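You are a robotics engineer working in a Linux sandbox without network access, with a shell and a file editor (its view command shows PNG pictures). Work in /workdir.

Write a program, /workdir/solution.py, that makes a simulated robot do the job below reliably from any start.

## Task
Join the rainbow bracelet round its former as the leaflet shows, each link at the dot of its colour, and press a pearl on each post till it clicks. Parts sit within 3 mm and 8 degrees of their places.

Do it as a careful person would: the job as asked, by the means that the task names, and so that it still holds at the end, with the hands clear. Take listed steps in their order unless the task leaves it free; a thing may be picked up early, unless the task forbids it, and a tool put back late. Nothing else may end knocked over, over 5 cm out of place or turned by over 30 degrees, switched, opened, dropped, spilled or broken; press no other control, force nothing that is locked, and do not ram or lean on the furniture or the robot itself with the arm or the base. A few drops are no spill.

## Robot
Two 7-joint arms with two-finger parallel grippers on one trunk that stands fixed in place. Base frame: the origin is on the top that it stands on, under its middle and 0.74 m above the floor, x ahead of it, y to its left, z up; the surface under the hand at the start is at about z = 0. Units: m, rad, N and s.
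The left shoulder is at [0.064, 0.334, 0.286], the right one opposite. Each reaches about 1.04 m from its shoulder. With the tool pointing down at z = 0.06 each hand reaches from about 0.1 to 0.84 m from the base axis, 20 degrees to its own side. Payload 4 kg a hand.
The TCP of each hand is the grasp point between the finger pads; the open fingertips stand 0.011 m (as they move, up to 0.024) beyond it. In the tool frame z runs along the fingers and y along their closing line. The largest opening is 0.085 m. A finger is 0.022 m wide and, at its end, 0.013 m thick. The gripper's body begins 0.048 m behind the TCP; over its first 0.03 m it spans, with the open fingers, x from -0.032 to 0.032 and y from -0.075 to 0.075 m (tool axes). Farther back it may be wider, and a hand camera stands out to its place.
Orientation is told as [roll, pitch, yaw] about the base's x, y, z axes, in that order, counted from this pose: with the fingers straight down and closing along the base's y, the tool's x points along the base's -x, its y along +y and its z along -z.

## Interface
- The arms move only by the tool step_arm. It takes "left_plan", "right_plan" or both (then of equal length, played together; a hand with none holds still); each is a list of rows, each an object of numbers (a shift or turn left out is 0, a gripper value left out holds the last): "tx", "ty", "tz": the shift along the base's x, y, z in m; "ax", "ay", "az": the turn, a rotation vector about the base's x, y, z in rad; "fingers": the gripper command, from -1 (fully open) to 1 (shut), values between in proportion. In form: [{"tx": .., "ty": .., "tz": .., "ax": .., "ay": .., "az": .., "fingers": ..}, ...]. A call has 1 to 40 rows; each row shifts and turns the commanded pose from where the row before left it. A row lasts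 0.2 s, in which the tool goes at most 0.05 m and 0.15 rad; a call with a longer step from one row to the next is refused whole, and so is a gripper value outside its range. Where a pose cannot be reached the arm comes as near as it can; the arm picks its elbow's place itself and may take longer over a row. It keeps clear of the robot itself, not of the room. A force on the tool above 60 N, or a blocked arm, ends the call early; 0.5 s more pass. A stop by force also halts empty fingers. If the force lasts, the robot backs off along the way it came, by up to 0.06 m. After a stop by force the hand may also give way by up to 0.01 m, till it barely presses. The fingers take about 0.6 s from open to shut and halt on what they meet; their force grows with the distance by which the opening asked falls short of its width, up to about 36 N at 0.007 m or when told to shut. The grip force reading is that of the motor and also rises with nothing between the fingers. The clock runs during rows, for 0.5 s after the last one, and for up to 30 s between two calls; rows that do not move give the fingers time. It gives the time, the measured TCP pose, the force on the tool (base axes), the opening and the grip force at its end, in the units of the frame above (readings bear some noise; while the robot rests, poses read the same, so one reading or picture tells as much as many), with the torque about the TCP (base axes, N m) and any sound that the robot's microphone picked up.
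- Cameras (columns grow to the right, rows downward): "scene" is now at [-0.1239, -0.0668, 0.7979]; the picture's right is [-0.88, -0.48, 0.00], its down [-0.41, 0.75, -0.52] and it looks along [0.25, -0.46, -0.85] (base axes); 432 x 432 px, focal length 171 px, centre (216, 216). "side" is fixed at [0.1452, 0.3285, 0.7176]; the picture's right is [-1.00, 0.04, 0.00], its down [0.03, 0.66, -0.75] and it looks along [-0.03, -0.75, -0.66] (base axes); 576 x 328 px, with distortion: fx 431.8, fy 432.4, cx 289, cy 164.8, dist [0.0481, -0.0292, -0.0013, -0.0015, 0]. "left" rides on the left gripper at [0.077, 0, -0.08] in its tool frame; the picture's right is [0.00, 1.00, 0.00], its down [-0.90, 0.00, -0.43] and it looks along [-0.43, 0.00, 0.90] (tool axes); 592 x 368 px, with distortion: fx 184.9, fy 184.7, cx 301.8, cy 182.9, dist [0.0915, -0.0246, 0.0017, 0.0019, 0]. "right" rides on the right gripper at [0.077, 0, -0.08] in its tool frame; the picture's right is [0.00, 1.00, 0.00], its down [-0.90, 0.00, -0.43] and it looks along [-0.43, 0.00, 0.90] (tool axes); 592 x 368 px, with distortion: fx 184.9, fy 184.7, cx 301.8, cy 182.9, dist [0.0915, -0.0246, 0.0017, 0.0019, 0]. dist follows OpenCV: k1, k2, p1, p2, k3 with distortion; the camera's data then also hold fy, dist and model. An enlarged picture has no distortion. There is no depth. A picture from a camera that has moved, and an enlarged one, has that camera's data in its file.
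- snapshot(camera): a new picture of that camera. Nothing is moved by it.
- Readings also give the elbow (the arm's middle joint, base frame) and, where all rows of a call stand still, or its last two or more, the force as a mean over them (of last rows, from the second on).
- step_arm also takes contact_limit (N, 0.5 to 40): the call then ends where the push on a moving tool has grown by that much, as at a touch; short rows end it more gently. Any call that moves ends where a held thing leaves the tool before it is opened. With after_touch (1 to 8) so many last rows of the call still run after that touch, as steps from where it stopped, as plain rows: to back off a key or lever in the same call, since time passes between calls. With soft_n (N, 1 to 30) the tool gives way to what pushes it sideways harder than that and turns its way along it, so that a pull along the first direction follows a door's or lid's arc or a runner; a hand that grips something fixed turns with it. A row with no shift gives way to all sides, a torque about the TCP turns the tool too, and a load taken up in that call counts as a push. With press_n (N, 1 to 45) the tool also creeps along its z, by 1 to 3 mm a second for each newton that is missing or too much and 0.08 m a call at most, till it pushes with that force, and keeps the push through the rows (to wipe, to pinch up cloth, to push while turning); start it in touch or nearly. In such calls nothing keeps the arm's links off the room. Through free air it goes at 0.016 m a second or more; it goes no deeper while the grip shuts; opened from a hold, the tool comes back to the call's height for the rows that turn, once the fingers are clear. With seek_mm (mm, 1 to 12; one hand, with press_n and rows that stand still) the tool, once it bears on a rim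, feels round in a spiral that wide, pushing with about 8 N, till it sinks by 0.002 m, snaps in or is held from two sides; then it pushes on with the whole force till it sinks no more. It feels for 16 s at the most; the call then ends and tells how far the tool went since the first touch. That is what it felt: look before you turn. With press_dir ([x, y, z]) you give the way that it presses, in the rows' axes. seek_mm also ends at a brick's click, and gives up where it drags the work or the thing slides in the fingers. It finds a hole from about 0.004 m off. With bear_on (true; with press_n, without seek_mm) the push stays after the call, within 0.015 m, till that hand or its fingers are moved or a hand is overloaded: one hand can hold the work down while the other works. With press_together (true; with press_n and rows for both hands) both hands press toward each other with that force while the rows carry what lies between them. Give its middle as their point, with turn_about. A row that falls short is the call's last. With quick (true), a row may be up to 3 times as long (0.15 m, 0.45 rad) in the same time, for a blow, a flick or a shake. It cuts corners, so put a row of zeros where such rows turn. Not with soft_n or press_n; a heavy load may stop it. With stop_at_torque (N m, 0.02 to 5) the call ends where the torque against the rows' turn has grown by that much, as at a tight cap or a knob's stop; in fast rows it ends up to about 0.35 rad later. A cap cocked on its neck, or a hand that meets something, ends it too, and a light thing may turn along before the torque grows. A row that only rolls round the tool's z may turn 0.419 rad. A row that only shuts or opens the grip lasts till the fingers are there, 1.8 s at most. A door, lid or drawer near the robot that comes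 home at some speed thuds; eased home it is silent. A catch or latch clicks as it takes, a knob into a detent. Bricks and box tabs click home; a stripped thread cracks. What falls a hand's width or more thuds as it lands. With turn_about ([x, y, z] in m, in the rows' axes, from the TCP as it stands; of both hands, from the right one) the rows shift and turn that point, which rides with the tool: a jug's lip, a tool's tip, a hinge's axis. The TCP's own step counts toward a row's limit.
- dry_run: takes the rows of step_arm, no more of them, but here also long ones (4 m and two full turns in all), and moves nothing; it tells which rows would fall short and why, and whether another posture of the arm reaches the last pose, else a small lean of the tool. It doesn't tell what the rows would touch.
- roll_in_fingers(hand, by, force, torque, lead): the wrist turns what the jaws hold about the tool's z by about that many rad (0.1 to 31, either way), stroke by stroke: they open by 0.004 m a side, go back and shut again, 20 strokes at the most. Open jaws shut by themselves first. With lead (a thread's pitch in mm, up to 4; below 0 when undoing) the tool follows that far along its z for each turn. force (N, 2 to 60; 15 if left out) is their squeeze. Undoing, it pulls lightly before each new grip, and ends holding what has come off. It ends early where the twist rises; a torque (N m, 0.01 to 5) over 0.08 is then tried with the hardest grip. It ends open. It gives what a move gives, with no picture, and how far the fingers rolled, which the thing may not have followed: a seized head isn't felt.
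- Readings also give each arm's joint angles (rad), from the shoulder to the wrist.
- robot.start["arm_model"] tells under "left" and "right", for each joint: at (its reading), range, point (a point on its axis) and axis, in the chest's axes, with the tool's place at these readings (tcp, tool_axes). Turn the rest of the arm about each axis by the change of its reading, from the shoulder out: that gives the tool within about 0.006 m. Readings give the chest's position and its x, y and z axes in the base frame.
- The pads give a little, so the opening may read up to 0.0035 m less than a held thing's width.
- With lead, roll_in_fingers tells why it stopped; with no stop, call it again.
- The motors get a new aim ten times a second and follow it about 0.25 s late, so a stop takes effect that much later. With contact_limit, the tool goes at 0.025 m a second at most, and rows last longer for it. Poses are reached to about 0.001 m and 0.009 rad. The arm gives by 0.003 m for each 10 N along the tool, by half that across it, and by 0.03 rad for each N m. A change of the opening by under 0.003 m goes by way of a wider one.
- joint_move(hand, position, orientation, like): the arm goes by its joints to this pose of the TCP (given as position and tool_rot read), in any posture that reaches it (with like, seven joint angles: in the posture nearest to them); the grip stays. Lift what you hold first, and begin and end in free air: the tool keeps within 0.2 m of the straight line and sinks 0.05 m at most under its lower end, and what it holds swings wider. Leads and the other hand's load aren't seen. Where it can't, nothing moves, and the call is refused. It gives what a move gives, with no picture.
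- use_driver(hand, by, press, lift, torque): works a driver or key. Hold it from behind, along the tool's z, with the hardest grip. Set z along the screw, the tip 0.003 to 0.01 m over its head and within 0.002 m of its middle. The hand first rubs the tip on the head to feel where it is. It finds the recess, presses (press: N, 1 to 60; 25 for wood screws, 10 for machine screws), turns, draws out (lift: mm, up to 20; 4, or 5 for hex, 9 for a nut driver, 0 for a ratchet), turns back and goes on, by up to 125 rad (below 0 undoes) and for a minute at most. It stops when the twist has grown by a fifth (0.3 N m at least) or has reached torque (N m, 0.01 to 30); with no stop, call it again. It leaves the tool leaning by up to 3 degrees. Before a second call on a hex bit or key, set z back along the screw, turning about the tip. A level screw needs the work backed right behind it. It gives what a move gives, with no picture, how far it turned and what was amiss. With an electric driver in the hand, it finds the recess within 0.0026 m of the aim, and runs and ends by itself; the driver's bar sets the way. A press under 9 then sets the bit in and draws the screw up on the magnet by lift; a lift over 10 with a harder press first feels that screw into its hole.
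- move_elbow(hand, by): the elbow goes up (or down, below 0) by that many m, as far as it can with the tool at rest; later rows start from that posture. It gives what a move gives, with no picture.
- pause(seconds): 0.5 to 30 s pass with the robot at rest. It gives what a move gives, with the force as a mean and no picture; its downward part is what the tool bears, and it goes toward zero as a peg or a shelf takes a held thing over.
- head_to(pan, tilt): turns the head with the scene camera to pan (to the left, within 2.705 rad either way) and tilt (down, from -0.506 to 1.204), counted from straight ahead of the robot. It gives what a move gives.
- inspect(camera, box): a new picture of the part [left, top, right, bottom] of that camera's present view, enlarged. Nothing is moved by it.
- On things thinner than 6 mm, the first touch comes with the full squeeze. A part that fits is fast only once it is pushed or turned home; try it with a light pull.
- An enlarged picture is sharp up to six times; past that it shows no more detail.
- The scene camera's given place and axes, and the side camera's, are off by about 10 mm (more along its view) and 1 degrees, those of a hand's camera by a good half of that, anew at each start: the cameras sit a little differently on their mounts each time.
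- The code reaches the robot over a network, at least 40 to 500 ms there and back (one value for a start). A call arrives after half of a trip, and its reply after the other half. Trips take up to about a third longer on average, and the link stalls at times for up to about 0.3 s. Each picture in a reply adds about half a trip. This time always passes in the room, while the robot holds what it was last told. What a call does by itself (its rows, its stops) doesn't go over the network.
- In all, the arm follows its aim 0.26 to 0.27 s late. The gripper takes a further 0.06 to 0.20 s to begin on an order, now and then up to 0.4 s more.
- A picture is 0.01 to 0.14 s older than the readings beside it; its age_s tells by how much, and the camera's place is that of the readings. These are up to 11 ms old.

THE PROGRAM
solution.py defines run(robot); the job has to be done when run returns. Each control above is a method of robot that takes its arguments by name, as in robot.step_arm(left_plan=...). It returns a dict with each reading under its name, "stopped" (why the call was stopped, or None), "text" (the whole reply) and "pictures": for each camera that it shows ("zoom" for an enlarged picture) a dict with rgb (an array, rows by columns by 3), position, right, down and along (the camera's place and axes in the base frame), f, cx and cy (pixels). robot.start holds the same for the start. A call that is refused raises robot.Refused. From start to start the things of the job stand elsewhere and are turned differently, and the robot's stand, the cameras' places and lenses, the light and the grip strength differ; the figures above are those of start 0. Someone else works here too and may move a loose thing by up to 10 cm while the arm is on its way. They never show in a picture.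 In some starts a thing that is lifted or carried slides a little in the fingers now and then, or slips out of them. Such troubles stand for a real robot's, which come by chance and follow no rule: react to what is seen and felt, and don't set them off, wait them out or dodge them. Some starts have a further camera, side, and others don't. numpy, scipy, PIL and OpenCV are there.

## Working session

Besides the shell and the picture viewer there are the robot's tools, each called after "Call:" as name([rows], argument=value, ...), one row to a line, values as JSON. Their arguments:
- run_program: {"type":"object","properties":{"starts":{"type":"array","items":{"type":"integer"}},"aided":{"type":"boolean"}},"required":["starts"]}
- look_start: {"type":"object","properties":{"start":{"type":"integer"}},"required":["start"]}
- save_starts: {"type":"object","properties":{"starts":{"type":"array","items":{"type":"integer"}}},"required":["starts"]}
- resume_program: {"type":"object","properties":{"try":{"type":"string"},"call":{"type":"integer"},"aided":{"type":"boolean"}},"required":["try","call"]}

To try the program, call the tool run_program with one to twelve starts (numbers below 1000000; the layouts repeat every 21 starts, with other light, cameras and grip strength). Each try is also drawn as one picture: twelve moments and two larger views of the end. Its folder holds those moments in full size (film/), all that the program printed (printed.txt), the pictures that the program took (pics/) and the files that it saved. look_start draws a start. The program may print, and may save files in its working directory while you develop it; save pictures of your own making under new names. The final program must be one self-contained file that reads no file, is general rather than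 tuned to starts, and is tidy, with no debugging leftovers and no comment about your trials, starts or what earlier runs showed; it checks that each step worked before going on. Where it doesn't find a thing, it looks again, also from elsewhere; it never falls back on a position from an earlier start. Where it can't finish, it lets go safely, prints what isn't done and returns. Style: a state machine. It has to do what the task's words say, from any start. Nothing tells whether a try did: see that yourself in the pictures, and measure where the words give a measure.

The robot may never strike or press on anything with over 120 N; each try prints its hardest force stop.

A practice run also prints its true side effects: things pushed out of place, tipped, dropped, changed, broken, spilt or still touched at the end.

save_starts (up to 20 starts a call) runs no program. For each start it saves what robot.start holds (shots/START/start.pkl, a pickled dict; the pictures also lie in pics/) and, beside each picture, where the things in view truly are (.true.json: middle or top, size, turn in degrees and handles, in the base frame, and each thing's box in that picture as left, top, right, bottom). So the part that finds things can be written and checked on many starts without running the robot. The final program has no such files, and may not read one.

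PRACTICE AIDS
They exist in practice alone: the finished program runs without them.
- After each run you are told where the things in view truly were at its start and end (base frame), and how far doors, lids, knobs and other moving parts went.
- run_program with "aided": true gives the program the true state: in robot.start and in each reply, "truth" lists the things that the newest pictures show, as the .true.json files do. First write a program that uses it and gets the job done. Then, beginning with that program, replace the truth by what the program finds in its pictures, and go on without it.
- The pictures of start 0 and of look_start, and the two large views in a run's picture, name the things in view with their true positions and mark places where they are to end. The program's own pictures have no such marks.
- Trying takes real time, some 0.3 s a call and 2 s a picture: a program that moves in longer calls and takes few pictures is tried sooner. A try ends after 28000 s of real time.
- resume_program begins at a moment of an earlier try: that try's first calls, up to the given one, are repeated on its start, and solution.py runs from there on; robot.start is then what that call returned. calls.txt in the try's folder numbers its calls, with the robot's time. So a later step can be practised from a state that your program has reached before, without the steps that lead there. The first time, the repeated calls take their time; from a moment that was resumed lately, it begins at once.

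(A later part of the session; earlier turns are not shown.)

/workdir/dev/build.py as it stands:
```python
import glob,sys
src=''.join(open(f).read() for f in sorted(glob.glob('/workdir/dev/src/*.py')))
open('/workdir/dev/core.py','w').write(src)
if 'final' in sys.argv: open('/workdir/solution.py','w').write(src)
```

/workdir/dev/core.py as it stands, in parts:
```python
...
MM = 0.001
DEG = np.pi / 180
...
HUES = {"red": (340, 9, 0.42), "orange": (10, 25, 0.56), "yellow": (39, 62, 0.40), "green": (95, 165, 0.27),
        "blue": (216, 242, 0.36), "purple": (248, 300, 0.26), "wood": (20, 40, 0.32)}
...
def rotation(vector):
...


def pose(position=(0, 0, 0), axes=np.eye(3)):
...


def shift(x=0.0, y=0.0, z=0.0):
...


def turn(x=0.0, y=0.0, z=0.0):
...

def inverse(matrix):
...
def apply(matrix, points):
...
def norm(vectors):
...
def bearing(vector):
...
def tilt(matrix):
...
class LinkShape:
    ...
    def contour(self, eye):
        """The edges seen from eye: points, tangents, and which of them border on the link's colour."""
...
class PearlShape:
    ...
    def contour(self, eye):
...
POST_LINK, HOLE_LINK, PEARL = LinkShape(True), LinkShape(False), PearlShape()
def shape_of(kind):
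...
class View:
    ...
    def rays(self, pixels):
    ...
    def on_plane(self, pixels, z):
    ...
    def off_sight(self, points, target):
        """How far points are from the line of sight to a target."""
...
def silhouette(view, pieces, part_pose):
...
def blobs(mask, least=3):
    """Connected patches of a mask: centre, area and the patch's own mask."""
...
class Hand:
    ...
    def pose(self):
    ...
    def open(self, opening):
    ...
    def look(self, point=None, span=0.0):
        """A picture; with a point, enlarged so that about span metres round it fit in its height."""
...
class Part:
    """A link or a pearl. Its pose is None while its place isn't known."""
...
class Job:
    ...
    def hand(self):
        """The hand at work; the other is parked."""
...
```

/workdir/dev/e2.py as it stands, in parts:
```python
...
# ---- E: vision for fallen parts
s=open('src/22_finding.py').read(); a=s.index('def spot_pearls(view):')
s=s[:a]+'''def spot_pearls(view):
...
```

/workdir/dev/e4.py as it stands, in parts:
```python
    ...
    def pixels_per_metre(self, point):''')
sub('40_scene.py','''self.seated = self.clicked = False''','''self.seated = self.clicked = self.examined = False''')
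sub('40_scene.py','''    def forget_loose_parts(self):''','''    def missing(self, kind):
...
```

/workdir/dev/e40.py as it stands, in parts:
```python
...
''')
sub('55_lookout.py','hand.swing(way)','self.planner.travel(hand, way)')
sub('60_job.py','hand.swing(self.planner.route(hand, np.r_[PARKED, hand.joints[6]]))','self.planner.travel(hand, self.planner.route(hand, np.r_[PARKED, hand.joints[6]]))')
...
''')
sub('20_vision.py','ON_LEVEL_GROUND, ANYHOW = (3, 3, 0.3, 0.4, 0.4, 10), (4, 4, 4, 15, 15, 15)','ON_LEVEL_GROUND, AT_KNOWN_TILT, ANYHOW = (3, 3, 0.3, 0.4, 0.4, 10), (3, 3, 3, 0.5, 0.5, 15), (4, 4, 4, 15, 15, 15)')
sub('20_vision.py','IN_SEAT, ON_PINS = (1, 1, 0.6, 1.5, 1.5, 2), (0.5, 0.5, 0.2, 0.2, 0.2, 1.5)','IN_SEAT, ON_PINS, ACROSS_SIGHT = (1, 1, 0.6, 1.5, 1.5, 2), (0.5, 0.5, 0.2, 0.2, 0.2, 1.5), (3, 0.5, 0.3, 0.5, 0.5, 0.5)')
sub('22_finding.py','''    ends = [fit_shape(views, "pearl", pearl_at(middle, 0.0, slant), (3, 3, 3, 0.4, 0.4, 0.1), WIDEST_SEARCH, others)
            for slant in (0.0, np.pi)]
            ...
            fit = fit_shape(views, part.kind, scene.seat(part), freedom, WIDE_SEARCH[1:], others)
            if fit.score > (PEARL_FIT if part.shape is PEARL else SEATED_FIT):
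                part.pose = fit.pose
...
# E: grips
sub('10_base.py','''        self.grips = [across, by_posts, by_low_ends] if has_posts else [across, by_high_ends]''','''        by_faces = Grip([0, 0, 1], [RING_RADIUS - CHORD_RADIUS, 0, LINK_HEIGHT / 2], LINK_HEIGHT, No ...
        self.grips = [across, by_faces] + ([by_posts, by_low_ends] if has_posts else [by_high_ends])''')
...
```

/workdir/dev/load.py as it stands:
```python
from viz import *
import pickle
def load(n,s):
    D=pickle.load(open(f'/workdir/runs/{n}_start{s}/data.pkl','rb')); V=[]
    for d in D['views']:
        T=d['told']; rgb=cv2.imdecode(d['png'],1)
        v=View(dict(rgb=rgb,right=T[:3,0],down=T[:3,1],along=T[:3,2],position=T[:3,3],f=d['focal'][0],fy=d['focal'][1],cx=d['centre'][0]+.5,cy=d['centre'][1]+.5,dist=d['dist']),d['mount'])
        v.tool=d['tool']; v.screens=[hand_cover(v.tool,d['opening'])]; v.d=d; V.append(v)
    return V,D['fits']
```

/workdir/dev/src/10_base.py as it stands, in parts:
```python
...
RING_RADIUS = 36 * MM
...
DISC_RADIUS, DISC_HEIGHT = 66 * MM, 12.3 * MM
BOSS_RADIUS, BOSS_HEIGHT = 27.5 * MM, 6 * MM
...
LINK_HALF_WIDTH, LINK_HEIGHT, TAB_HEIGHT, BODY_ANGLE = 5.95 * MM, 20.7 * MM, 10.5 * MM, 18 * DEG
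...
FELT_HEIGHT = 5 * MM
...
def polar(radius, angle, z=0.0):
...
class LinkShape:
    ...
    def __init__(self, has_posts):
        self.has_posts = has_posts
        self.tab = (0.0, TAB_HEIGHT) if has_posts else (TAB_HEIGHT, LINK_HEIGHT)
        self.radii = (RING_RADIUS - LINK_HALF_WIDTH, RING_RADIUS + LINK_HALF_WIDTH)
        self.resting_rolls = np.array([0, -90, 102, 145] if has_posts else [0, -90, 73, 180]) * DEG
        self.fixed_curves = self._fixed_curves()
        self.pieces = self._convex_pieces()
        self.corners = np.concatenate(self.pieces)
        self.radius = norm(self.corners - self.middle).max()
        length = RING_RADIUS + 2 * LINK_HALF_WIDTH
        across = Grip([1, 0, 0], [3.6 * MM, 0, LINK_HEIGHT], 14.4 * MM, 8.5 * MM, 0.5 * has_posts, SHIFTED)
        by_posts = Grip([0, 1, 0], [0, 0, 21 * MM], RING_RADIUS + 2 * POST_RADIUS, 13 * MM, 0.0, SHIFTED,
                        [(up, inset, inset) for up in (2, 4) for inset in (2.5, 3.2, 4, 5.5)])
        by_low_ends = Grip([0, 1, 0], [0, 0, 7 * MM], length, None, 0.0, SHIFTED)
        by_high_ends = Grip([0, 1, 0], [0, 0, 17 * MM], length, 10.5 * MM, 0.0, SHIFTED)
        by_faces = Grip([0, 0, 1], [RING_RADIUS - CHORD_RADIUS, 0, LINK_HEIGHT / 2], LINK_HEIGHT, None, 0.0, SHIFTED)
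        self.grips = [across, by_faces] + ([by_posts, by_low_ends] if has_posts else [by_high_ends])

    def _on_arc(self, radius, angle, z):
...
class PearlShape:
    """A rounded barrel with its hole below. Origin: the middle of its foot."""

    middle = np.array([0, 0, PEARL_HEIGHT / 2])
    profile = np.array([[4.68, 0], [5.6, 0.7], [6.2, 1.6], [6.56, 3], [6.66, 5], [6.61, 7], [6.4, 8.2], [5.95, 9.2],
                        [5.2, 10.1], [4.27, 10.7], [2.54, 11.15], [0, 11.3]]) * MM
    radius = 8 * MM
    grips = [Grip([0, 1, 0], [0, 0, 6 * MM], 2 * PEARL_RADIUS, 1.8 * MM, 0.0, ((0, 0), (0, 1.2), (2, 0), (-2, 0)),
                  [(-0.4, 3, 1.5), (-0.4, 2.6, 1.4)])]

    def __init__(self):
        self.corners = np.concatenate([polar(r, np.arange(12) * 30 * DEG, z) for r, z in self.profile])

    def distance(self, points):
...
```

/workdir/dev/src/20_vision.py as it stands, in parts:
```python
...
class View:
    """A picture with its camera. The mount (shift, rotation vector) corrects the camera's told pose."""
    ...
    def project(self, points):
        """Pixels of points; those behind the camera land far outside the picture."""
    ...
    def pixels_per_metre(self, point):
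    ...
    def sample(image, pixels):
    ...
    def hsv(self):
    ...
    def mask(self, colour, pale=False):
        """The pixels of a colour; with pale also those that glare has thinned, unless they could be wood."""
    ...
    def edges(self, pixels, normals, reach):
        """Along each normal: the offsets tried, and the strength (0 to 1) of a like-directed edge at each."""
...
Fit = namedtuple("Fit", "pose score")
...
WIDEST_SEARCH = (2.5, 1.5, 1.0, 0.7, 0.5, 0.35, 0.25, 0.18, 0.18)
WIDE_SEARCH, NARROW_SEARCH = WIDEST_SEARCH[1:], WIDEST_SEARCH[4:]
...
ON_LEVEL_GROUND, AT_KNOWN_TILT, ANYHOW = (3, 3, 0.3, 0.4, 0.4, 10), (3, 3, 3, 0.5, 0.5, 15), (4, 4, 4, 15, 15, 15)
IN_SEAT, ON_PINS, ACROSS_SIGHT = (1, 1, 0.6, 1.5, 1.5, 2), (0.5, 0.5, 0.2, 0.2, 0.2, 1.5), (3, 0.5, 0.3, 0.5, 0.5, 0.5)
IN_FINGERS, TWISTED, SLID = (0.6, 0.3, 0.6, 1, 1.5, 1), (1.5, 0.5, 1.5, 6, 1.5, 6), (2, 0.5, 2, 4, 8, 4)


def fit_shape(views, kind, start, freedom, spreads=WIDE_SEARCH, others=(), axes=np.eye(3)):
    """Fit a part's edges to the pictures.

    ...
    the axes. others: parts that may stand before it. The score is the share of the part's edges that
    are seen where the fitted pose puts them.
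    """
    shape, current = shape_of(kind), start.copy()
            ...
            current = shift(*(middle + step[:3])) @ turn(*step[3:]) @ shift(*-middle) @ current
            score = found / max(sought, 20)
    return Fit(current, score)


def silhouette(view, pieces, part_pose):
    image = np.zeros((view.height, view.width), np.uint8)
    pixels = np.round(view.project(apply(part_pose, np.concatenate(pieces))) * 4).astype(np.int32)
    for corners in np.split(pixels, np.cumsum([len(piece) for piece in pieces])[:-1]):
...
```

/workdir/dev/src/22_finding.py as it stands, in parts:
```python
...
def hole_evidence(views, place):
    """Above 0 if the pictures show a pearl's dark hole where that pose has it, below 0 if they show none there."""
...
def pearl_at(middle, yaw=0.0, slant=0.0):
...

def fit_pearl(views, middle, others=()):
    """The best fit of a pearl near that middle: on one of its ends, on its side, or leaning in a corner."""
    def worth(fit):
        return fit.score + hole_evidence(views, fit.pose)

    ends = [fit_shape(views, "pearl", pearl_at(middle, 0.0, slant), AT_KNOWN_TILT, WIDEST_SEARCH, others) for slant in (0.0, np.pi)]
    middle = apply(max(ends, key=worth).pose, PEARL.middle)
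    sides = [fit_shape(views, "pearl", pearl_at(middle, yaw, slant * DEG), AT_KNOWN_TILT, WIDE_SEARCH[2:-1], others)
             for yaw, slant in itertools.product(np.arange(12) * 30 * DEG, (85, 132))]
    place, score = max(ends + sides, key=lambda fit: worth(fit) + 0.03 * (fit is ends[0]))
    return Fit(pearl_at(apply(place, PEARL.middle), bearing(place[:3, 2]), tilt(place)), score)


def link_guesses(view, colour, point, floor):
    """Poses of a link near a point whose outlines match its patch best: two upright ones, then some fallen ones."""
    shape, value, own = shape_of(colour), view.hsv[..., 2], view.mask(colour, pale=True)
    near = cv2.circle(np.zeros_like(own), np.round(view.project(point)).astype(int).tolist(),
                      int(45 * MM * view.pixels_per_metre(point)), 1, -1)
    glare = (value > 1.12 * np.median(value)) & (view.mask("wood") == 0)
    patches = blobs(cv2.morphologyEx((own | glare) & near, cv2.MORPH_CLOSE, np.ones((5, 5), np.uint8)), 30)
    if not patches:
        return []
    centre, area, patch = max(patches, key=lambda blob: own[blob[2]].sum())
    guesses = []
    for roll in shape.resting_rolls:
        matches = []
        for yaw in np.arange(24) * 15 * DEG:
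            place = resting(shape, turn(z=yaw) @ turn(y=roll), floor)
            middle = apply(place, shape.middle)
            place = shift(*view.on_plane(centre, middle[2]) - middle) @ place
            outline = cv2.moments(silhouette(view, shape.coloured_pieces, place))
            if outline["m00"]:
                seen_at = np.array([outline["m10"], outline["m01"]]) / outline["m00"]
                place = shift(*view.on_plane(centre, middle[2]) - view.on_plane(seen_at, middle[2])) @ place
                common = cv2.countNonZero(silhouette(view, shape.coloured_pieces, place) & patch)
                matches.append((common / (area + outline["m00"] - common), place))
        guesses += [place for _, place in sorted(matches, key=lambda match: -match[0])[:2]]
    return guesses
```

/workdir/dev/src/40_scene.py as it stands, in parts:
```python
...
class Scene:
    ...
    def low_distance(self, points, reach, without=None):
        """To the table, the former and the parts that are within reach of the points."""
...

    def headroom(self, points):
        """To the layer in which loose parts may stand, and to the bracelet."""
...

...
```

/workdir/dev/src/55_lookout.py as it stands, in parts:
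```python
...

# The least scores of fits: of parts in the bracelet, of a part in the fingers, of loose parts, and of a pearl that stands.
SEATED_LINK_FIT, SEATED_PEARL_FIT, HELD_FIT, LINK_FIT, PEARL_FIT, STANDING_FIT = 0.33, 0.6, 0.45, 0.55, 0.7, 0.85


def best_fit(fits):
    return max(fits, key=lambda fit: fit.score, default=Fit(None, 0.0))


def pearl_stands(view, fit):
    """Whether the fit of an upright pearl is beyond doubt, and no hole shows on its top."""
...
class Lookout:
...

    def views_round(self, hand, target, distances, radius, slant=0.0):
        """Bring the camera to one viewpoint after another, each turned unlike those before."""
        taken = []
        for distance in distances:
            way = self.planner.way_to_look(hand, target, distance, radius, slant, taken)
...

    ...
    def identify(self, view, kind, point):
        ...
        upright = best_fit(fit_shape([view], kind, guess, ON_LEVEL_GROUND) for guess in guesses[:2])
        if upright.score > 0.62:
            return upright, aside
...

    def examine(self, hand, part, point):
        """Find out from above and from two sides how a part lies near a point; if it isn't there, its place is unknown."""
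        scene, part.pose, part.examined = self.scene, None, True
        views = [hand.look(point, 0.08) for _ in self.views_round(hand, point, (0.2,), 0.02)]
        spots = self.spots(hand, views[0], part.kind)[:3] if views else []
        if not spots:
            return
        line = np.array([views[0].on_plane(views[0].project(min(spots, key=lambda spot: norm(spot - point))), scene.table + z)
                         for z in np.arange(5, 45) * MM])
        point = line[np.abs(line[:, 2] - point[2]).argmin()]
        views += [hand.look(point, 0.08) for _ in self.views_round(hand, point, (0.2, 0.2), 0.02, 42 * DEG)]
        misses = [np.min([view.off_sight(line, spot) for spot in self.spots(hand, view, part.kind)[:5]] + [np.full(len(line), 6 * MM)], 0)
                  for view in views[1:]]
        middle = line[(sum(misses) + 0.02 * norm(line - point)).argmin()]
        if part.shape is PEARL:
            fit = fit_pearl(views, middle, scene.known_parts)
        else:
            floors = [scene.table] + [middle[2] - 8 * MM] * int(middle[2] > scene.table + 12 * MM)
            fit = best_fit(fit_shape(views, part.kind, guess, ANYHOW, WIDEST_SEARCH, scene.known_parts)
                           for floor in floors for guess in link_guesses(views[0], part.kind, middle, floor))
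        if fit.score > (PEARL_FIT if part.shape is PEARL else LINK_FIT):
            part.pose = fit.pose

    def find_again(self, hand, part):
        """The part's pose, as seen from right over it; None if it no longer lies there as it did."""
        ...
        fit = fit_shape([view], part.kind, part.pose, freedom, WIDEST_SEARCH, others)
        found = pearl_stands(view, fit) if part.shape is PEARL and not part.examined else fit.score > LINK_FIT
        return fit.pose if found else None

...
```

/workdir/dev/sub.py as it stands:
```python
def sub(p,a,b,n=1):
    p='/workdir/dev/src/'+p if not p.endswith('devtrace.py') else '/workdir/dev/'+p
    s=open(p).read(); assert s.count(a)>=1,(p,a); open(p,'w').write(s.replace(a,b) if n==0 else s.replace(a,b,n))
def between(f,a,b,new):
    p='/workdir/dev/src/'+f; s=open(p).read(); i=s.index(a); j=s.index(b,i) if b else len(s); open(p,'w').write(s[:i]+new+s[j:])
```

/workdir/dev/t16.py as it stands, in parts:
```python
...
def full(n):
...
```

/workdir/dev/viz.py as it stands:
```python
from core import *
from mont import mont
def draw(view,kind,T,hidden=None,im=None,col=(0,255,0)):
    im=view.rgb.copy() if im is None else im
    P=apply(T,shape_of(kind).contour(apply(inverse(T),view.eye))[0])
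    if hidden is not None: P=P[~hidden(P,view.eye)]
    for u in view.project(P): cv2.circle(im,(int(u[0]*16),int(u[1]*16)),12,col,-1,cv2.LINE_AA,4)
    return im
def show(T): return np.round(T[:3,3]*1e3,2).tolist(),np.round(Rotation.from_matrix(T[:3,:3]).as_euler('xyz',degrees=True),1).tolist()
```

View /workdir/my/a.png

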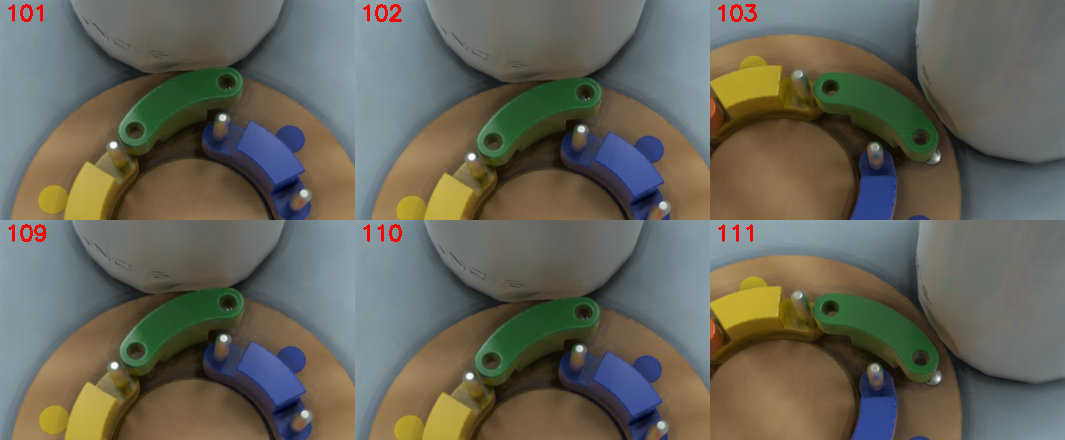

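```bash
cd /workdir/dev; python3 - <<'E'
from sub import *
sub('20_vision.py','''            score = found / max(sought, 20)
    return Fit(current, score)
''','''            score = found / max(sought, 20)
    if shape is PEARL:
        inner = [view.project(apply(current, 0.7 * points + 0.3 * shape.middle)) for view, (points, _, _) in zip(views, outlines)]
        white = [View.sample(view.hsv[..., 1], pixels) < 0.35 for view, pixels in zip(views, inner) if len(pixels)]
        score *= min(np.concatenate(white).mean() / 0.6, 1) if white else 0
    return Fit(current, score)
''')
sub('20_vision.py','''    are seen where the fitted pose puts them.
''','''    are seen where the fitted pose puts them; a pearl also has to be white.
''')
between('22_finding.py','def fit_pearl(','def link_guesses(','''def fit_pearl(views, middle, others=()):
    """The best fit of a pearl near that middle: on one of its ends, on its side, on its dome, or leaning in a corner."""
    def fit_at(place, spreads):
        fit = fit_shape(views, "pearl", place, AT_KNOWN_TILT, spreads, others)
        return Fit(fit.pose, fit.score + hole_evidence(views, fit.pose))

    ends = [fit_at(pearl_at(middle, 0.0, slant), WIDEST_SEARCH) for slant in (0.0, np.pi)]
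    middle = apply(best_fit(ends).pose, PEARL.middle)
    sides = [fit_at(pearl_at(middle, yaw, slant * DEG), WIDE_SEARCH[2:-1])
             for yaw, slant in itertools.product(np.arange(12) * 30 * DEG, (85, 132, 160))]
    place, score = max(ends + sides, key=lambda fit: fit.score + 0.03 * any(fit is end for end in ends))
    return Fit(pearl_at(apply(place, PEARL.middle), bearing(place[:3, 2]), tilt(place)), score)


def fit_link(views, colour, middle, others=()):
    """The best fit of a link near that middle, however it lies.

    Random poses are first drawn into the patches of its colour in all views; the best are then fitted to the edges.
    """
    shape, chance, maps = shape_of(colour), np.random.default_rng(0), []
    for view in views:
        unit_length = 3 * MM * view.pixels_per_metre(middle)
        near = 1 / (1 + cv2.distanceTransform(1 - view.mask(colour, pale=True), cv2.DIST_L2, 3) / unit_length)
        glare = (view.hsv[..., 2] > 1.12 * np.median(view.hsv[..., 2])) & (view.mask("wood") == 0)
        maps.append(np.where(glare, np.sqrt(near), near).astype(np.float32))
    body = np.concatenate(shape.coloured_pieces) - shape.middle

    def cover(axes, middles):
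        points = body @ axes.transpose(0, 2, 1) + middles[:, None]
        return np.mean([View.sample(near, view.project(points)).mean(1) for view, near in zip(views, maps)], 0)

    axes, middles = Rotation.random(4000, chance).as_matrix(), middle + chance.normal(size=(4000, 3)) * [2 * MM, 2 * MM, 4 * MM]
    best = np.argsort(-cover(axes, middles))[:40]
    axes, middles = axes[best], middles[best]
    for blur in np.geomspace(1, 0.12, 14):
        steps = chance.normal(size=(len(axes), 24, 6)) * blur * np.sign(np.arange(24))[:, None]
        axes = rotation(10 * DEG * steps[..., 3:].reshape(-1, 3)) @ np.repeat(axes, 24, 0)
        middles = (middles[:, None] + 3 * MM * steps[..., :3]).reshape(-1, 3)
        best = cover(axes, middles).reshape(-1, 24).argmax(1) + 24 * np.arange(len(steps))
        axes, middles = axes[best], middles[best]
    guesses = []
    for k in np.argsort(-cover(axes, middles)):
        guess = pose(middles[k], axes[k]) @ shift(*-shape.middle)
        if all(np.abs(guess - other)[:3, :3].max() > 0.35 for other in guesses):
            guesses.append(guess)
    return best_fit(fit_shape(views, colour, guess, ANYHOW, WIDE_SEARCH, others) for guess in guesses[:10])


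''')
sub('55_lookout.py','''def best_fit(fits):
    return max(fits, key=lambda fit: fit.score, default=Fit(None, 0.0))


''','')
sub('20_vision.py','''def fit_shape(views''','''def best_fit(fits):
    return max(fits, key=lambda fit: fit.score, default=Fit(None, 0.0))


def fit_shape(views''')
E
python3 build.py; cat > t50.py <<'E'
from load import *
import glob,time,sys
def cases(pat):
    for d in sorted(x[:-9] for x in glob.glob(f'/workdir/runs/{pat}_*/data.pkl')):
        n,s=d.split('/')[-1].split('_start'); V,F=load(n,s); G={}
        for f in F:
            if f['kind']!='pearl' and len(f['views'])>=2 and tuple(f['freedom'])==ANYHOW: G.setdefault(tuple(f['views']),[]).append(f)
        for ids,fs in G.items():
            b=max(fs,key=lambda f:f['score']); sh=shape_of(b['kind']); mid=apply(fs[-1]['start'],sh.middle)
            T=sorted([t for k in ids for t in V[k].d['truth'] or [] if t['name']=='bracelet link' and norm(np.array(t['centre'])-mid)<.02],key=lambda t:norm(np.array(t['centre'])-mid))
            yield n,s,ids,[V[k] for k in ids],b,mid,[Part(*o) for o in b['others']],T[0] if T else None
if __name__=='__main__':
  for n,s,ids,views,b,mid,others,t in cases(sys.argv[1]):
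    t0=time.time(); f=fit_link(views,b['kind'],mid,others); sh=shape_of(b['kind'])
    d=norm(apply(f.pose,sh.corners)-apply(b['pose'],sh.corners)).max()*1e3
    print(n,s,ids[0],b['kind'][:2],f"old {b['score']:.2f} t{tilt(b['pose'])/DEG:.0f} new {f.score:.2f} t{tilt(f.pose)/DEG:.0f} d{d:.0f}",t and t['tilt'],f'{time.time()-t0:.0f}s','<<<' if d>2 else '')
E
(python3 t50.py '03[01]' > /tmp/a.txt &  python3 t50.py '03[45]' > /tmp/b.txt; wait); cat /tmp/a.txt /tmp/b.txt | wc -l; cat /tmp/a.txt /tmp/b.txt | grep '<<<'; cat /tmp/a.txt /tmp/b.txt | grep -v '<<<' | awk '{print $6,$9,$NF}' | sort | head -8
```

```text
105
030 47 52 ye old 0.72 t89 new 0.23 t89 d49 90 3s <<<
030 47 84 or old 0.73 t90 new 0.42 t86 d14 90 2s <<<
030 47 89 or old 0.77 t91 new 0.33 t102 d43 90 2s <<<
030 47 99 or old 0.74 t90 new 0.55 t88 d48 90 2s <<<
030 47 104 or old 0.72 t91 new 0.23 t112 d48 90 2s <<<
030 47 109 or old 0.73 t90 new 0.42 t87 d50 90 3s <<<
030 47 119 or old 0.70 t91 new 0.53 t88 d48 90 3s <<<
030 47 124 or old 0.68 t91 new 0.47 t88 d48 90 3s <<<
030 47 134 or old 0.69 t91 new 0.37 t87 d45 90 2s <<<
030 47 149 or old 0.74 t91 new 0.41 t87 d50 90 3s <<<
030 48 45 or old 0.71 t90 new 0.33 t116 d50 90 3s <<<
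030 51 47 or old 0.82 t90 new 0.30 t102 d41 90 2s <<<
030 51 52 or old 0.71 t90 new 0.47 t69 d43 90 3s <<<
030 51 57 or old 0.85 t72 new 0.28 t88 d44 73 2s <<<
030 51 62 or old 0.78 t89 new 0.35 t96 d52 90 3s <<<
030 51 67 or old 0.73 t90 new 0.22 t91 d44 90 3s <<<
030 51 72 or old 0.76 t90 new 0.29 t98 d38 90 3s <<<
030 51 77 or old 0.75 t90 new 0.26 t84 d42 90 2s <<<
030 51 97 or old 0.74 t90 new 0.24 t91 d44 90 2s <<<
030 51 102 or old 0.74 t90 new 0.23 t83 d41 90 2s <<<
030 51 107 or old 0.75 t89 new 0.28 t96 d40 90 2s <<<
031 47 47 ye old 0.52 t89 new 0.26 t96 d49 90 2s <<<
031 47 52 ye old 0.79 t89 new 0.28 t71 d43 90 2s <<<
031 51 45 bl old 0.75 t102 new 0.24 t94 d52 102 2s <<<
031 51 66 bl old 0.73 t102 new 0.27 t72 d48 102 2s <<<
031 51 89 bl old 0.79 t102 new 0.23 t164 d31 102 2s <<<
031 51 112 bl old 0.72 t90 new 0.27 t85 d46 90 2s <<<
031 51 117 bl old 0.75 t0 new 0.30 t144 d65 0 2s <<<
031 52 42 ye old 0.78 t89 new 0.29 t93 d48 90 2s <<<
031 53 45 bl old 0.77 t90 new 0.24 t146 d48 90 2s <<<
031 53 65 bl old 0.76 t89 new 0.31 t103 d52 90 2s <<<
031 53 68 bl old 0.74 t89 new 0.29 t103 d52 90 2s <<<
031 53 71 bl old 0.76 t89 new 0.30 t100 d53 90 2s <<<
031 53 74 bl old 0.74 t89 new 0.32 t103 d52 90 2s <<<
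031 53 77 bl old 0.74 t90 new 0.29 t77 d56 90 2s <<<
031 53 80 bl old 0.75 t90 new 0.30 t102 d52 90 2s <<<
031 53 83 bl old 0.75 t90 new 0.29 t103 d52 90 2s <<<
031 53 86 bl old 0.76 t90 new 0.28 t76 d58 90 2s <<<
031 53 89 bl old 0.75 t90 new 0.31 t103 d52 90 2s <<<
031 53 92 bl old 0.75 t90 new 0.30 t97 d54 90 2s <<<
034 104 53 gr old 0.75 t90 new 0.52 t85 d39 None 3s <<<
034 104 58 gr old 0.75 t90 new 0.34 t83 d37 None 2s <<<
034 96 107 pu old 0.61 t2 new 0.27 t88 d47 None 2s <<<
035 59 50 bl old 0.74 t90 new 0.35 t94 d48 90 2s <<<
035 59 99 gr old 0.69 t90 new 0.26 t85 d50 90 2s <<<
035 59 104 gr old 0.74 t90 new 0.24 t109 d47 90 2s <<<
035 60 68 ye old 0.77 t90 new 0.25 t88 d56 90 2s <<<
035 60 101 gr old 0.33 t18 new 0.31 t143 d51 0 3s <<<
035 60 109 gr old 0.39 t18 new 0.44 t70 d41 0 3s <<<
035 60 147 gr old 0.33 t0 new 0.40 t154 d54 0 3s <<<
035 60 155 gr old 0.40 t18 new 0.47 t21 d6 0 3s <<<
035 61 64 pu old 0.83 t89 new 0.47 t88 d49 90 3s <<<
035 61 70 pu old 0.70 t74 new 0.38 t85 d46 73 3s <<<
035 63 69 pu old 0.68 t90 new 0.33 t85 d39 90 3s <<<
035 63 87 pu old 0.84 t90 new 0.47 t87 d45 90 2s <<<
035 63 103 pu old 0.79 t90 new 0.22 t96 d44 90 2s <<<
035 63 284 pu old 0.63 t13 new 0.25 t174 d56 13 2s <<<
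035 63 338 or old 0.73 t14 new 0.60 t174 d49 None 2s <<<
035 63 350 bl old 0.32 t2 new 0.25 t98 d60 16 2s <<<
035 63 429 bl old 0.27 t9 new 0.26 t90 d51 16 2s <<<
035 64 42 ye old 0.74 t90 new 0.24 t87 d50 90 2s <<<
035 64 65 ye old 0.76 t90 new 0.33 t94 d48 90 2s <<<
035 64 87 ye old 0.75 t90 new 0.24 t83 d43 90 2s <<<
035 64 126 or old 0.73 t91 new 0.31 t103 d50 90 2s <<<
035 64 129 or old 0.70 t90 new 0.43 t98 d48 90 2s <<<
035 64 132 or old 0.66 t91 new 0.24 t61 d38 90 2s <<<
035 64 135 or old 0.63 t91 new 0.27 t125 d48 90 2s <<<
035 64 138 or old 0.58 t91 new 0.30 t34 d19 90 2s <<<
035 64 160 or old 0.63 t91 new 0.32 t135 d50 90 2s <<<
035 64 183 or old 0.63 t91 new 0.35 t42 d17 90 2s <<<
035 64 205 or old 0.56 t13 new 0.52 t7 d5 None 2s <<<
035 64 227 or old 0.64 t91 new 0.40 t36 d17 90 2s <<<
035 64 250 or old 0.63 t91 new 0.40 t36 d18 90 2s <<<
035 65 64 ye old 0.70 t89 new 0.24 t80 d48 88 2s <<<
035 65 67 ye old 0.77 t88 new 0.25 t113 d50 88 2s <<<
035 65 70 ye old 0.71 t82 new 0.20 t116 d50 82 2s <<<
035 65 75 ye old 0.74 t91 new 0.32 t99 d50 90 2s <<<
035 65 113 pu old 0.77 t89 new 0.38 t87 d42 90 2s <<<
035 65 118 pu old 0.73 t0 new 0.51 t18 d8 0 2s <<<
0.64 0.64 2s
0.67 0.65 3s
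0.68 0.66 3s
0.68 0.68 3s
0.69 0.70 3s
0.71 0.70 4s
0.71 0.71 2s
0.72 0.72 2s
```

```bash
cd /workdir/dev; python3 - <<'E'
from sub import *
between('22_finding.py','def fit_link(','    guesses = []\n    for roll in shape.resting_rolls','''def link_patch(view, colour, point):
    """The patch of a link's colour near a point, with the glare on it: centre, area and mask; None if there is none."""
    value, own = view.hsv[..., 2], view.mask(colour, pale=True)
    near = cv2.circle(np.zeros_like(own), np.round(view.project(point)).astype(int).tolist(),
                      int(45 * MM * view.pixels_per_metre(point)), 1, -1)
    glare = (value > 1.12 * np.median(value)) & (view.mask("wood") == 0)
    patches = blobs(cv2.morphologyEx((own | glare) & near, cv2.MORPH_CLOSE, np.ones((5, 5), np.uint8)), 30)
    return max((patch for patch in patches if own[patch[2]].any()), key=lambda patch: own[patch[2]].sum(), default=None)


def leaning_guesses(views, colour, middle):
    """Poses of a link near that middle, however it may lean, whose outlines match its patches in all views best."""
    shape = shape_of(colour)
    patches = [(view, *patch) for view in views for patch in [link_patch(view, colour, middle)] if patch]
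    if len(patches) < 2:
        return []
    across = np.vstack([np.eye(3) - np.outer(ray, ray) for view, centre, _, _ in patches for ray in [view.rays(centre)]])
    feet = np.concatenate([across[3 * k:3 * k + 3] @ view.eye for k, (view, *_) in enumerate(patches)])
    middle = np.linalg.lstsq(np.vstack([across, 0.1 * np.eye(3)]), np.r_[feet, 0.1 * middle], rcond=None)[0]
    matches, bulk = [], np.concatenate(shape.coloured_pieces).mean(0)
    for yaw, pitch, roll in itertools.product(np.arange(0, 360, 15), (0, -18, 18, -36, 36), np.arange(0, 360, 30)):
        place = shift(*middle) @ turn(z=yaw * DEG) @ turn(x=pitch * DEG) @ turn(y=roll * DEG) @ shift(*-bulk)
        outlines = [silhouette(view, shape.coloured_pieces, place) for view, *_ in patches]
        matches.append((sum(cv2.countNonZero(outline & patch) / cv2.countNonZero(outline | patch)
                            for outline, (*_, patch) in zip(outlines, patches)), place))
    return [place for _, place in sorted(matches, key=lambda match: -match[0])[:14]]


def link_guesses(view, colour, point, floor):
    """Poses of a link near a point whose outlines match its patch best: two upright ones, then some fallen ones."""
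    shape, found = shape_of(colour), link_patch(view, colour, point)
    if found is None:
        return []
    centre, area, patch = found
''')
s=open('t50.py').read().replace("f=fit_link(views,b['kind'],mid,others);","G=leaning_guesses(views,b['kind'],mid); t1=time.time()-t0; fs=[fit_shape(views,b['kind'],g,ANYHOW,WIDEST_SEARCH,others) for g in G]; f=best_fit(fs+[Fit(np.eye(4),0)]);").replace("f'{time.time()-t0:.0f}s'","f'{t1:.0f}/{time.time()-t0:.0f}s',[x is f for x in fs+[f]].index(True)")
open('t50.py','w').write(s)
E
python3 build.py; (python3 t50.py '03[01]' > /tmp/a.txt &  python3 t50.py '03[45]' > /tmp/b.txt; wait); cat /tmp/a.txt /tmp/b.txt | wc -l; cat /tmp/a.txt /tmp/b.txt | grep '<<<'; cat /tmp/a.txt /tmp/b.txt | grep -v '<<<' | awk '{print $NF}' | sort -n | uniq -c | tr '\n' ' '
```

```text
105
031 47 47 ye old 0.52 t89 new 0.15 t119 d40 90 2/5s 4 <<<
034 96 107 pu old 0.61 t2 new 0.52 t7 d2 None 1/5s 2 <<<
035 60 101 gr old 0.33 t18 new 0.34 t17 d15 0 1/5s 1 <<<
035 60 109 gr old 0.39 t18 new 0.33 t17 d16 0 1/5s 2 <<<
035 60 147 gr old 0.33 t0 new 0.31 t20 d20 0 1/5s 7 <<<
035 60 155 gr old 0.40 t18 new 0.31 t18 d19 0 1/5s 2 <<<
035 63 338 or old 0.73 t14 new 0.59 t177 d50 None 1/4s 10 <<<
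035 63 350 bl old 0.32 t2 new 0.37 t158 d65 16 1/5s 9 <<<
035 63 429 bl old 0.27 t9 new 0.32 t155 d58 16 1/5s 10 <<<
035 64 160 or old 0.63 t91 new 0.33 t46 d17 90 1/5s 8 <<<
035 64 183 or old 0.63 t91 new 0.34 t42 d16 90 2/5s 9 <<<
035 64 205 or old 0.56 t13 new 0.69 t179 d49 None 1/5s 5 <<<
035 64 227 or old 0.64 t91 new 0.39 t36 d17 90 1/5s 0 <<<
035 64 250 or old 0.63 t91 new 0.39 t37 d18 90 1/5s 4 <<<
      9 0      13 1      12 2       7 3       7 4       4 5       2 6       6 7       4 8       6 9       6 10       6 11       4 12       5 13 
```

```bash
cd /workdir/dev; cat > t51.py <<'E'
from load import *
V,F=load('035',60); ims=[]
g=[f for f in F if f['views']==[100]][0]; o=[Part(*x) for x in [f for f in F if f['views']==[101,102,103]][0]['others']]
f=fit_shape(V[101:104],'green',g['pose'],ANYHOW,WIDEST_SEARCH,o); print(f.score,np.round(f.pose[:3,3]*1e3,1),tilt(f.pose)/DEG)
for i in (101,103):
    v=V[i]; c,a,p=link_patch(v,'green',apply(f.pose,HOLE_LINK.middle)); im=v.rgb.copy(); im[p]=im[p]//2+np.array([120,0,120],np.uint8); im[v.mask('green',True)>0]=(0,255,0)
    b=np.clip(v.rgb*1.6,0,255).astype(np.uint8); pts=apply(f.pose,HOLE_LINK.contour(apply(inverse(f.pose),v.eye))[0])
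    for u in v.project(pts): cv2.circle(b,tuple(np.round(u).astype(int).tolist()),1,(255,0,0),-1)
    ims.append(np.hstack([im,b])); print(fit_shape([v],'green',f.pose,ANYHOW,NARROW_SEARCH,o).score)
cv2.imwrite('/workdir/my/a.png',np.vstack(ims)[...,::-1])
E
python3 t51.py
```

```text
0.4790587648397966 [ 117.1 -298.5   14.8] 19.10777325081238
0.5612745027196403
0.6727460550004123
```

View /workdir/my/a.png

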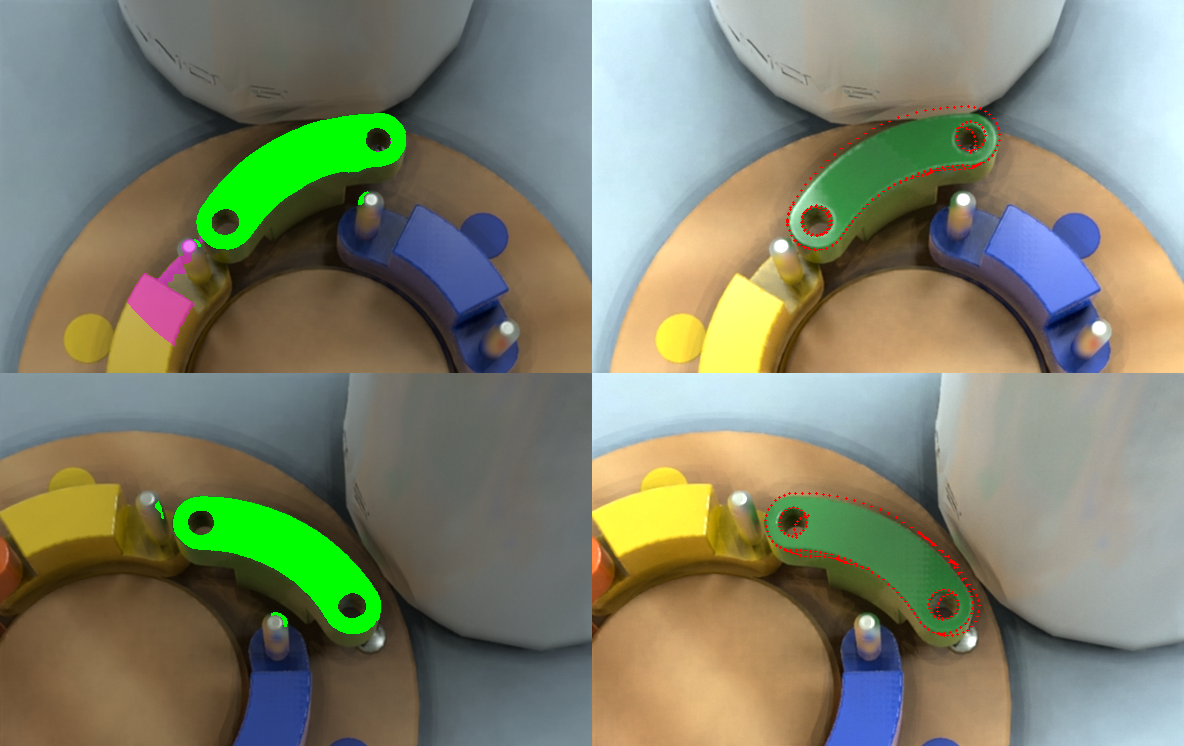

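```bash
cd /workdir/dev; python3 - <<'E'
from sub import *
sub('22_finding.py','''    glare = (value > 1.12 * np.median(value)) & (view.mask("wood") == 0)
''','''    glare = (value > 1.12 * np.median(value)) & (sum(view.mask(other) for other in HUES) == 0)
''')
s=open('src/22_finding.py').read()
s+='''

def fit_link(views, colour, middle, floors, others=()):
    """The best fit of a link near that middle: at rest on one of the floors, else leaning on something."""
    guesses = [guess for floor in floors for guess in link_guesses(views[0], colour, middle, floor)]
    fits = sorted((fit_shape(views, colour, guess, AT_KNOWN_TILT, WIDEST_SEARCH, others) for guess in guesses),
                  key=lambda fit: -fit.score)[:3]
    fits += [fit_shape(views, colour, fit.pose, ANYHOW, WIDE_SEARCH[1:], others) for fit in fits]
    if best_fit(fits).score < SURE_FIT:
        fits += [fit_shape(views, colour, guess, ANYHOW, WIDEST_SEARCH, others) for guess in leaning_guesses(views, colour, middle)]
    return best_fit(fits)
'''
open('src/22_finding.py','w').write(s)
sub('55_lookout.py','''# The least scores of fits: of parts in the bracelet, of a part in the fingers, of loose parts, and of a pearl that stands.
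SEATED_LINK_FIT, SEATED_PEARL_FIT, HELD_FIT, LINK_FIT, PEARL_FIT, STANDING_FIT = 0.33, 0.6, 0.45, 0.55, 0.7, 0.85


''','')
sub('20_vision.py','''IN_FINGERS, TWISTED, SLID =''','''IN_FINGERS, TWISTED, SLID =''')
sub('20_vision.py','''

def best_fit(''','''# The least scores of fits. Of a link: in the bracelet, looked at closely, seen in passing, and beyond doubt.
SEATED_FIT, CLOSE_FIT, LINK_FIT, SURE_FIT = 0.33, 0.45, 0.55, 0.62
# Of a pearl: in the bracelet, looked at closely, and standing beyond doubt.
SEATED_PEARL_FIT, PEARL_FIT, STANDING_FIT = 0.6, 0.7, 0.85


def best_fit(''')
sub('55_lookout.py','SEATED_LINK_FIT','SEATED_FIT')
sub('55_lookout.py','HELD_FIT','CLOSE_FIT')
sub('55_lookout.py','upright.score > 0.62','upright.score > SURE_FIT')
s=open('t50.py').read()
i=s.index('G=leaning'); j=s.index(' sh=shape_of(b[\'kind\'])\n    d=')
s=s[:i]+"t1=0; fs=[]; c=np.array([.155,-.269 if int(s)%21 not in (12,20) else -.34,0]); f=fit_link(views,b['kind'],mid,[0.0]+[.0123,.0183]*int(norm((mid-c)[:2])<.08),others); f=f if f.pose is not None else Fit(np.eye(4),0);"+s[j:]
open('t50.py','w').write(s)
E
python3 build.py; (python3 t50.py '03[01]' > /tmp/a.txt &  python3 t50.py '03[45]' > /tmp/b.txt; wait); cat /tmp/a.txt /tmp/b.txt | wc -l; cat /tmp/a.txt /tmp/b.txt | grep '<<<'; cat /tmp/a.txt /tmp/b.txt | grep -v '<<<' | awk '{print $9-$6}' | sort -n | sed -n '1,3p;$p' | tr '\n' ' '
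```

```text
105
031 53 71 bl old 0.76 t89 new 0.62 t90 d48 90 0/8s 0 <<<
031 53 92 bl old 0.75 t90 new 0.62 t90 d48 90 0/7s 0 <<<
035 60 101 gr old 0.33 t18 new 0.62 t0 d10 0 0/12s 0 <<<
035 60 109 gr old 0.39 t18 new 0.64 t0 d9 0 0/7s 0 <<<
035 60 147 gr old 0.33 t0 new 0.61 t0 d4 0 0/12s 0 <<<
035 60 155 gr old 0.40 t18 new 0.64 t0 d9 0 0/7s 0 <<<
035 63 338 or old 0.73 t14 new 0.63 t180 d50 None 0/6s 0 <<<
035 63 350 bl old 0.32 t2 new 0.37 t159 d65 16 0/11s 0 <<<
035 63 429 bl old 0.27 t9 new 0.32 t2 d22 16 0/11s 0 <<<
035 64 205 or old 0.56 t13 new 0.69 t179 d49 None 0/7s 0 <<<
-0.01 -0.01 -0.01 0.04 
```

```bash
cd /workdir/dev; python3 - <<'E'
from sub import *
sub('22_finding.py','''    if best_fit(fits).score < SURE_FIT:
        fits += [fit_shape''','''    fits += [fit_shape''')
sub('22_finding.py','at rest on one of the floors, else leaning on something','at rest on one of the floors, or leaning on something')
sub('10_base.py','''        self.radius = norm(self.corners - self.middle).max()
''','''        self.core = self._on_arc(RING_RADIUS, np.array([-12, 0, 12]) * DEG, LINK_HEIGHT / 2)
        self.radius = norm(self.corners - self.middle).max()
''')
sub('10_base.py','''    radius = 8 * MM
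''','''    core = middle + polar(4.3 * MM, np.arange(6) * 60 * DEG)
    radius = 8 * MM
''')
between('55_lookout.py','    def examine(self, hand, part, point):','    def find_again','''    def examine(self, hand, part, point):
        """Find out from above and from two sides how a part lies near a point; if it isn't there, its place is unknown."""
        scene, part.pose, part.examined = self.scene, None, True
        views = [hand.look(point, 0.08) for _ in self.views_round(hand, point, (0.2,), 0.02)]
        spots = self.spots(hand, views[0], part.kind)[:6] if views else []
        if not spots:
            return
        pixel = views[0].project(min(spots, key=lambda spot: views[0].off_sight(point, spot)))
        line = np.array([views[0].on_plane(pixel, scene.table + z) for z in np.arange(5, 45) * MM])
        point = line[np.abs(line[:, 2] - point[2]).argmin()]
        views += [hand.look(point, 0.08) for _ in self.views_round(hand, point, (0.2, 0.2), 0.02, 42 * DEG, [hand.pose])]
        misses = [np.min([np.full(len(line), 6 * MM)] + [view.off_sight(line, spot) for spot in self.spots(hand, view, part.kind)[:8]], 0)
                  for view in views[1:]]
        middle = line[(sum(misses) + 0.02 * norm(line - point)).argmin()]
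        if part.shape is PEARL:
            fit = fit_pearl(views, middle, scene.known_parts)
        else:
            on_former = norm((middle - scene.centre)[:2]) < DISC_RADIUS + 0.01
            floors = scene.table + np.array([0, DISC_HEIGHT, DISC_HEIGHT + BOSS_HEIGHT] if on_former else [0, FELT_HEIGHT])
            fit = fit_link(views, part.kind, middle, floors, scene.known_parts)
        if fit.score > (PEARL_FIT if part.shape is PEARL else CLOSE_FIT) and scene.has_room(part.shape, fit.pose):
            part.pose = fit.pose

''')
sub('55_lookout.py','''    def views_round(self, hand, target, distances, radius, slant=0.0):
        """Bring the camera to one viewpoint after another, each turned unlike those before."""
        taken = []
''','''    def views_round(self, hand, target, distances, radius, slant=0.0, taken=()):
        """Bring the camera to one viewpoint after another, each turned unlike the poses taken before."""
        taken = list(taken)
''')
sub('55_lookout.py','''        found = pearl_stands(view, fit) if part.shape is PEARL and not part.examined else fit.score > LINK_FIT
''','''        if part.examined:
            found = fit.score > (LINK_FIT if part.shape is PEARL else CLOSE_FIT)
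        else:
            found = pearl_stands(view, fit) if part.shape is PEARL else fit.score > LINK_FIT
''')
sub('40_scene.py','''    def headroom(self''','''    def has_room(self, shape, place):
        """Whether a part could lie in that pose without cutting into something else."""
        return self.low_distance(apply(place, shape.core), MM).min() > -MM

    def headroom(self''')
E
python3 build.py; cat > t52.py <<'E'
from t44 import *
import sys
def cases2():
    for d in sorted(x[:-9] for x in glob.glob('/workdir/runs/03[015]_*/data.pkl')):
        n,s=d.split('/')[-1].split('_start'); V,F=load(n,s); seen=set()
        for f in F:
            if f['kind']=='pearl' and len(f['views'])==3 and tuple(f['views']) not in seen and f['by'] in('<listcomp>','fit_pearl') :
                seen.add(tuple(f['views'])); mid=apply(f['start'],PEARL.middle)
                T=[t for k in f['views'] for t in V[k].d['truth'] if t['name']=='pearl cap' and norm(np.array(t['centre'])-mid)<.008]
                yield n,s,f['views'][0],[V[k] for k in f['views']],mid,[Part(*o) for o in f['others']],T[0] if T else None
for k,(n,s,i,views,mid,others,t) in enumerate(cases2()):
    if k%2==int(sys.argv[1]):
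        f=fit_pearl(views,mid,others); print(n,s,i,f'{f.score:.2f}',round(tilt(f.pose)/DEG),t and t['tilt'])
E
(python3 t52.py 0 > /tmp/a.txt &  python3 t52.py 1 > /tmp/b.txt; wait); cat /tmp/a.txt /tmp/b.txt | awk '{k=$5" "$6; n[k]++; if(!(k in lo)||$4<lo[k])lo[k]=$4; if($4>hi[k])hi[k]=$4} END{for(k in n)print k,n[k],lo[k],hi[k]}' | sort -n
```

```text
0 0 19 0.81 0.98
0 16 1 0.79 0.79
0 20 1 0.85 0.85
0 21 1 0.85 0.85
0 22 1 0.76 0.76
0 None 1 0.00 
85 85 24 0.78 0.93
85 86 8 0.77 0.96
85 None 7 0.07 0.49
132 126 7 0.98 1.35
132 127 3 1.17 1.32
132 136 5 1.15 1.18
132 None 13 0.07 1.25
159 151 2 1.24 1.26
160 136 1 1.08 1.08
160 142 1 1.21 1.21
160 151 5 1.21 1.28
160 160 5 1.29 1.36
160 None 5 0.26 1.28
161 None 1 1.20 1.20
179 180 3 1.28 1.34
180 180 17 1.20 1.37
180 None 1 0.38 0.38
```

```bash
cd /workdir/dev; cat /tmp/a.txt /tmp/b.txt | grep None | sort -k4 -n | tail -14 | tr '\n' ';'; echo; cat /tmp/a.txt /tmp/b.txt | grep -E "^035 63 (201|163|185)"; grep -h "examine pearl" ../runs/031_start52/log.txt | cut -c1-170 | head -5
```

```text
031 51 285 0.39 85 None;035 63 281 0.39 132 None;031 47 546 0.41 160 None;031 47 362 0.43 85 None;035 63 201 0.46 132 None;031 51 282 0.48 85 None;031 51 521 0.49 85 None;031 51 238 0.54 132 None;031 51 198 0.57 132 None;035 63 185 0.63 132 None;031 51 279 1.20 161 None;031 47 245 1.25 132 None;031 47 581 1.26 160 None;035 63 403 1.28 160 None;
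035 63 185 0.63 132 None
035 63 201 0.46 132 None
035 63 163 0.30 132 None
 664.9 c306   examine pearl [ 146. -260.   19.] (141.4 -261.4 24.9 | -0.0 82.8 12.9) tilt 83 best 0.93 v90  [('pe', [0.147, -0.26, 0.024], 85)] 3.6s
 716.1 c324   examine pearl [ 153. -266.   26.] (142.3 -265.9 23.3 | 0.0 68.5 13.7) tilt 68 best 0.79 v93  [('pe', [0.148, -0.264, 0.024], 86)] 4.1s
 759.5 c341   examine pearl [ 155. -269.   25.] (141.0 -265.5 24.1 | -0.0 83.2 5.6) tilt 83 best 0.91 v96  [('pe', [0.147, -0.264, 0.024], 86)] 3.4s
 809.2 c359   examine pearl [ 154. -269.   25.] (147.6 -268.9 28.9 | -180.0 49.4 -168.0) tilt 131 best 0.8 v99  [('pe', [0.152, -0.267, 0.025], 126)] 3.4s
 862.0 c383   examine pearl [ 101. -169.    7.] (95.3 -167.5 7.2 | -0.0 83.0 -0.3) tilt 83 best 0.91 v104 [('pe', [0.101, -0.167, 0.006], 85)] 2.9s
```

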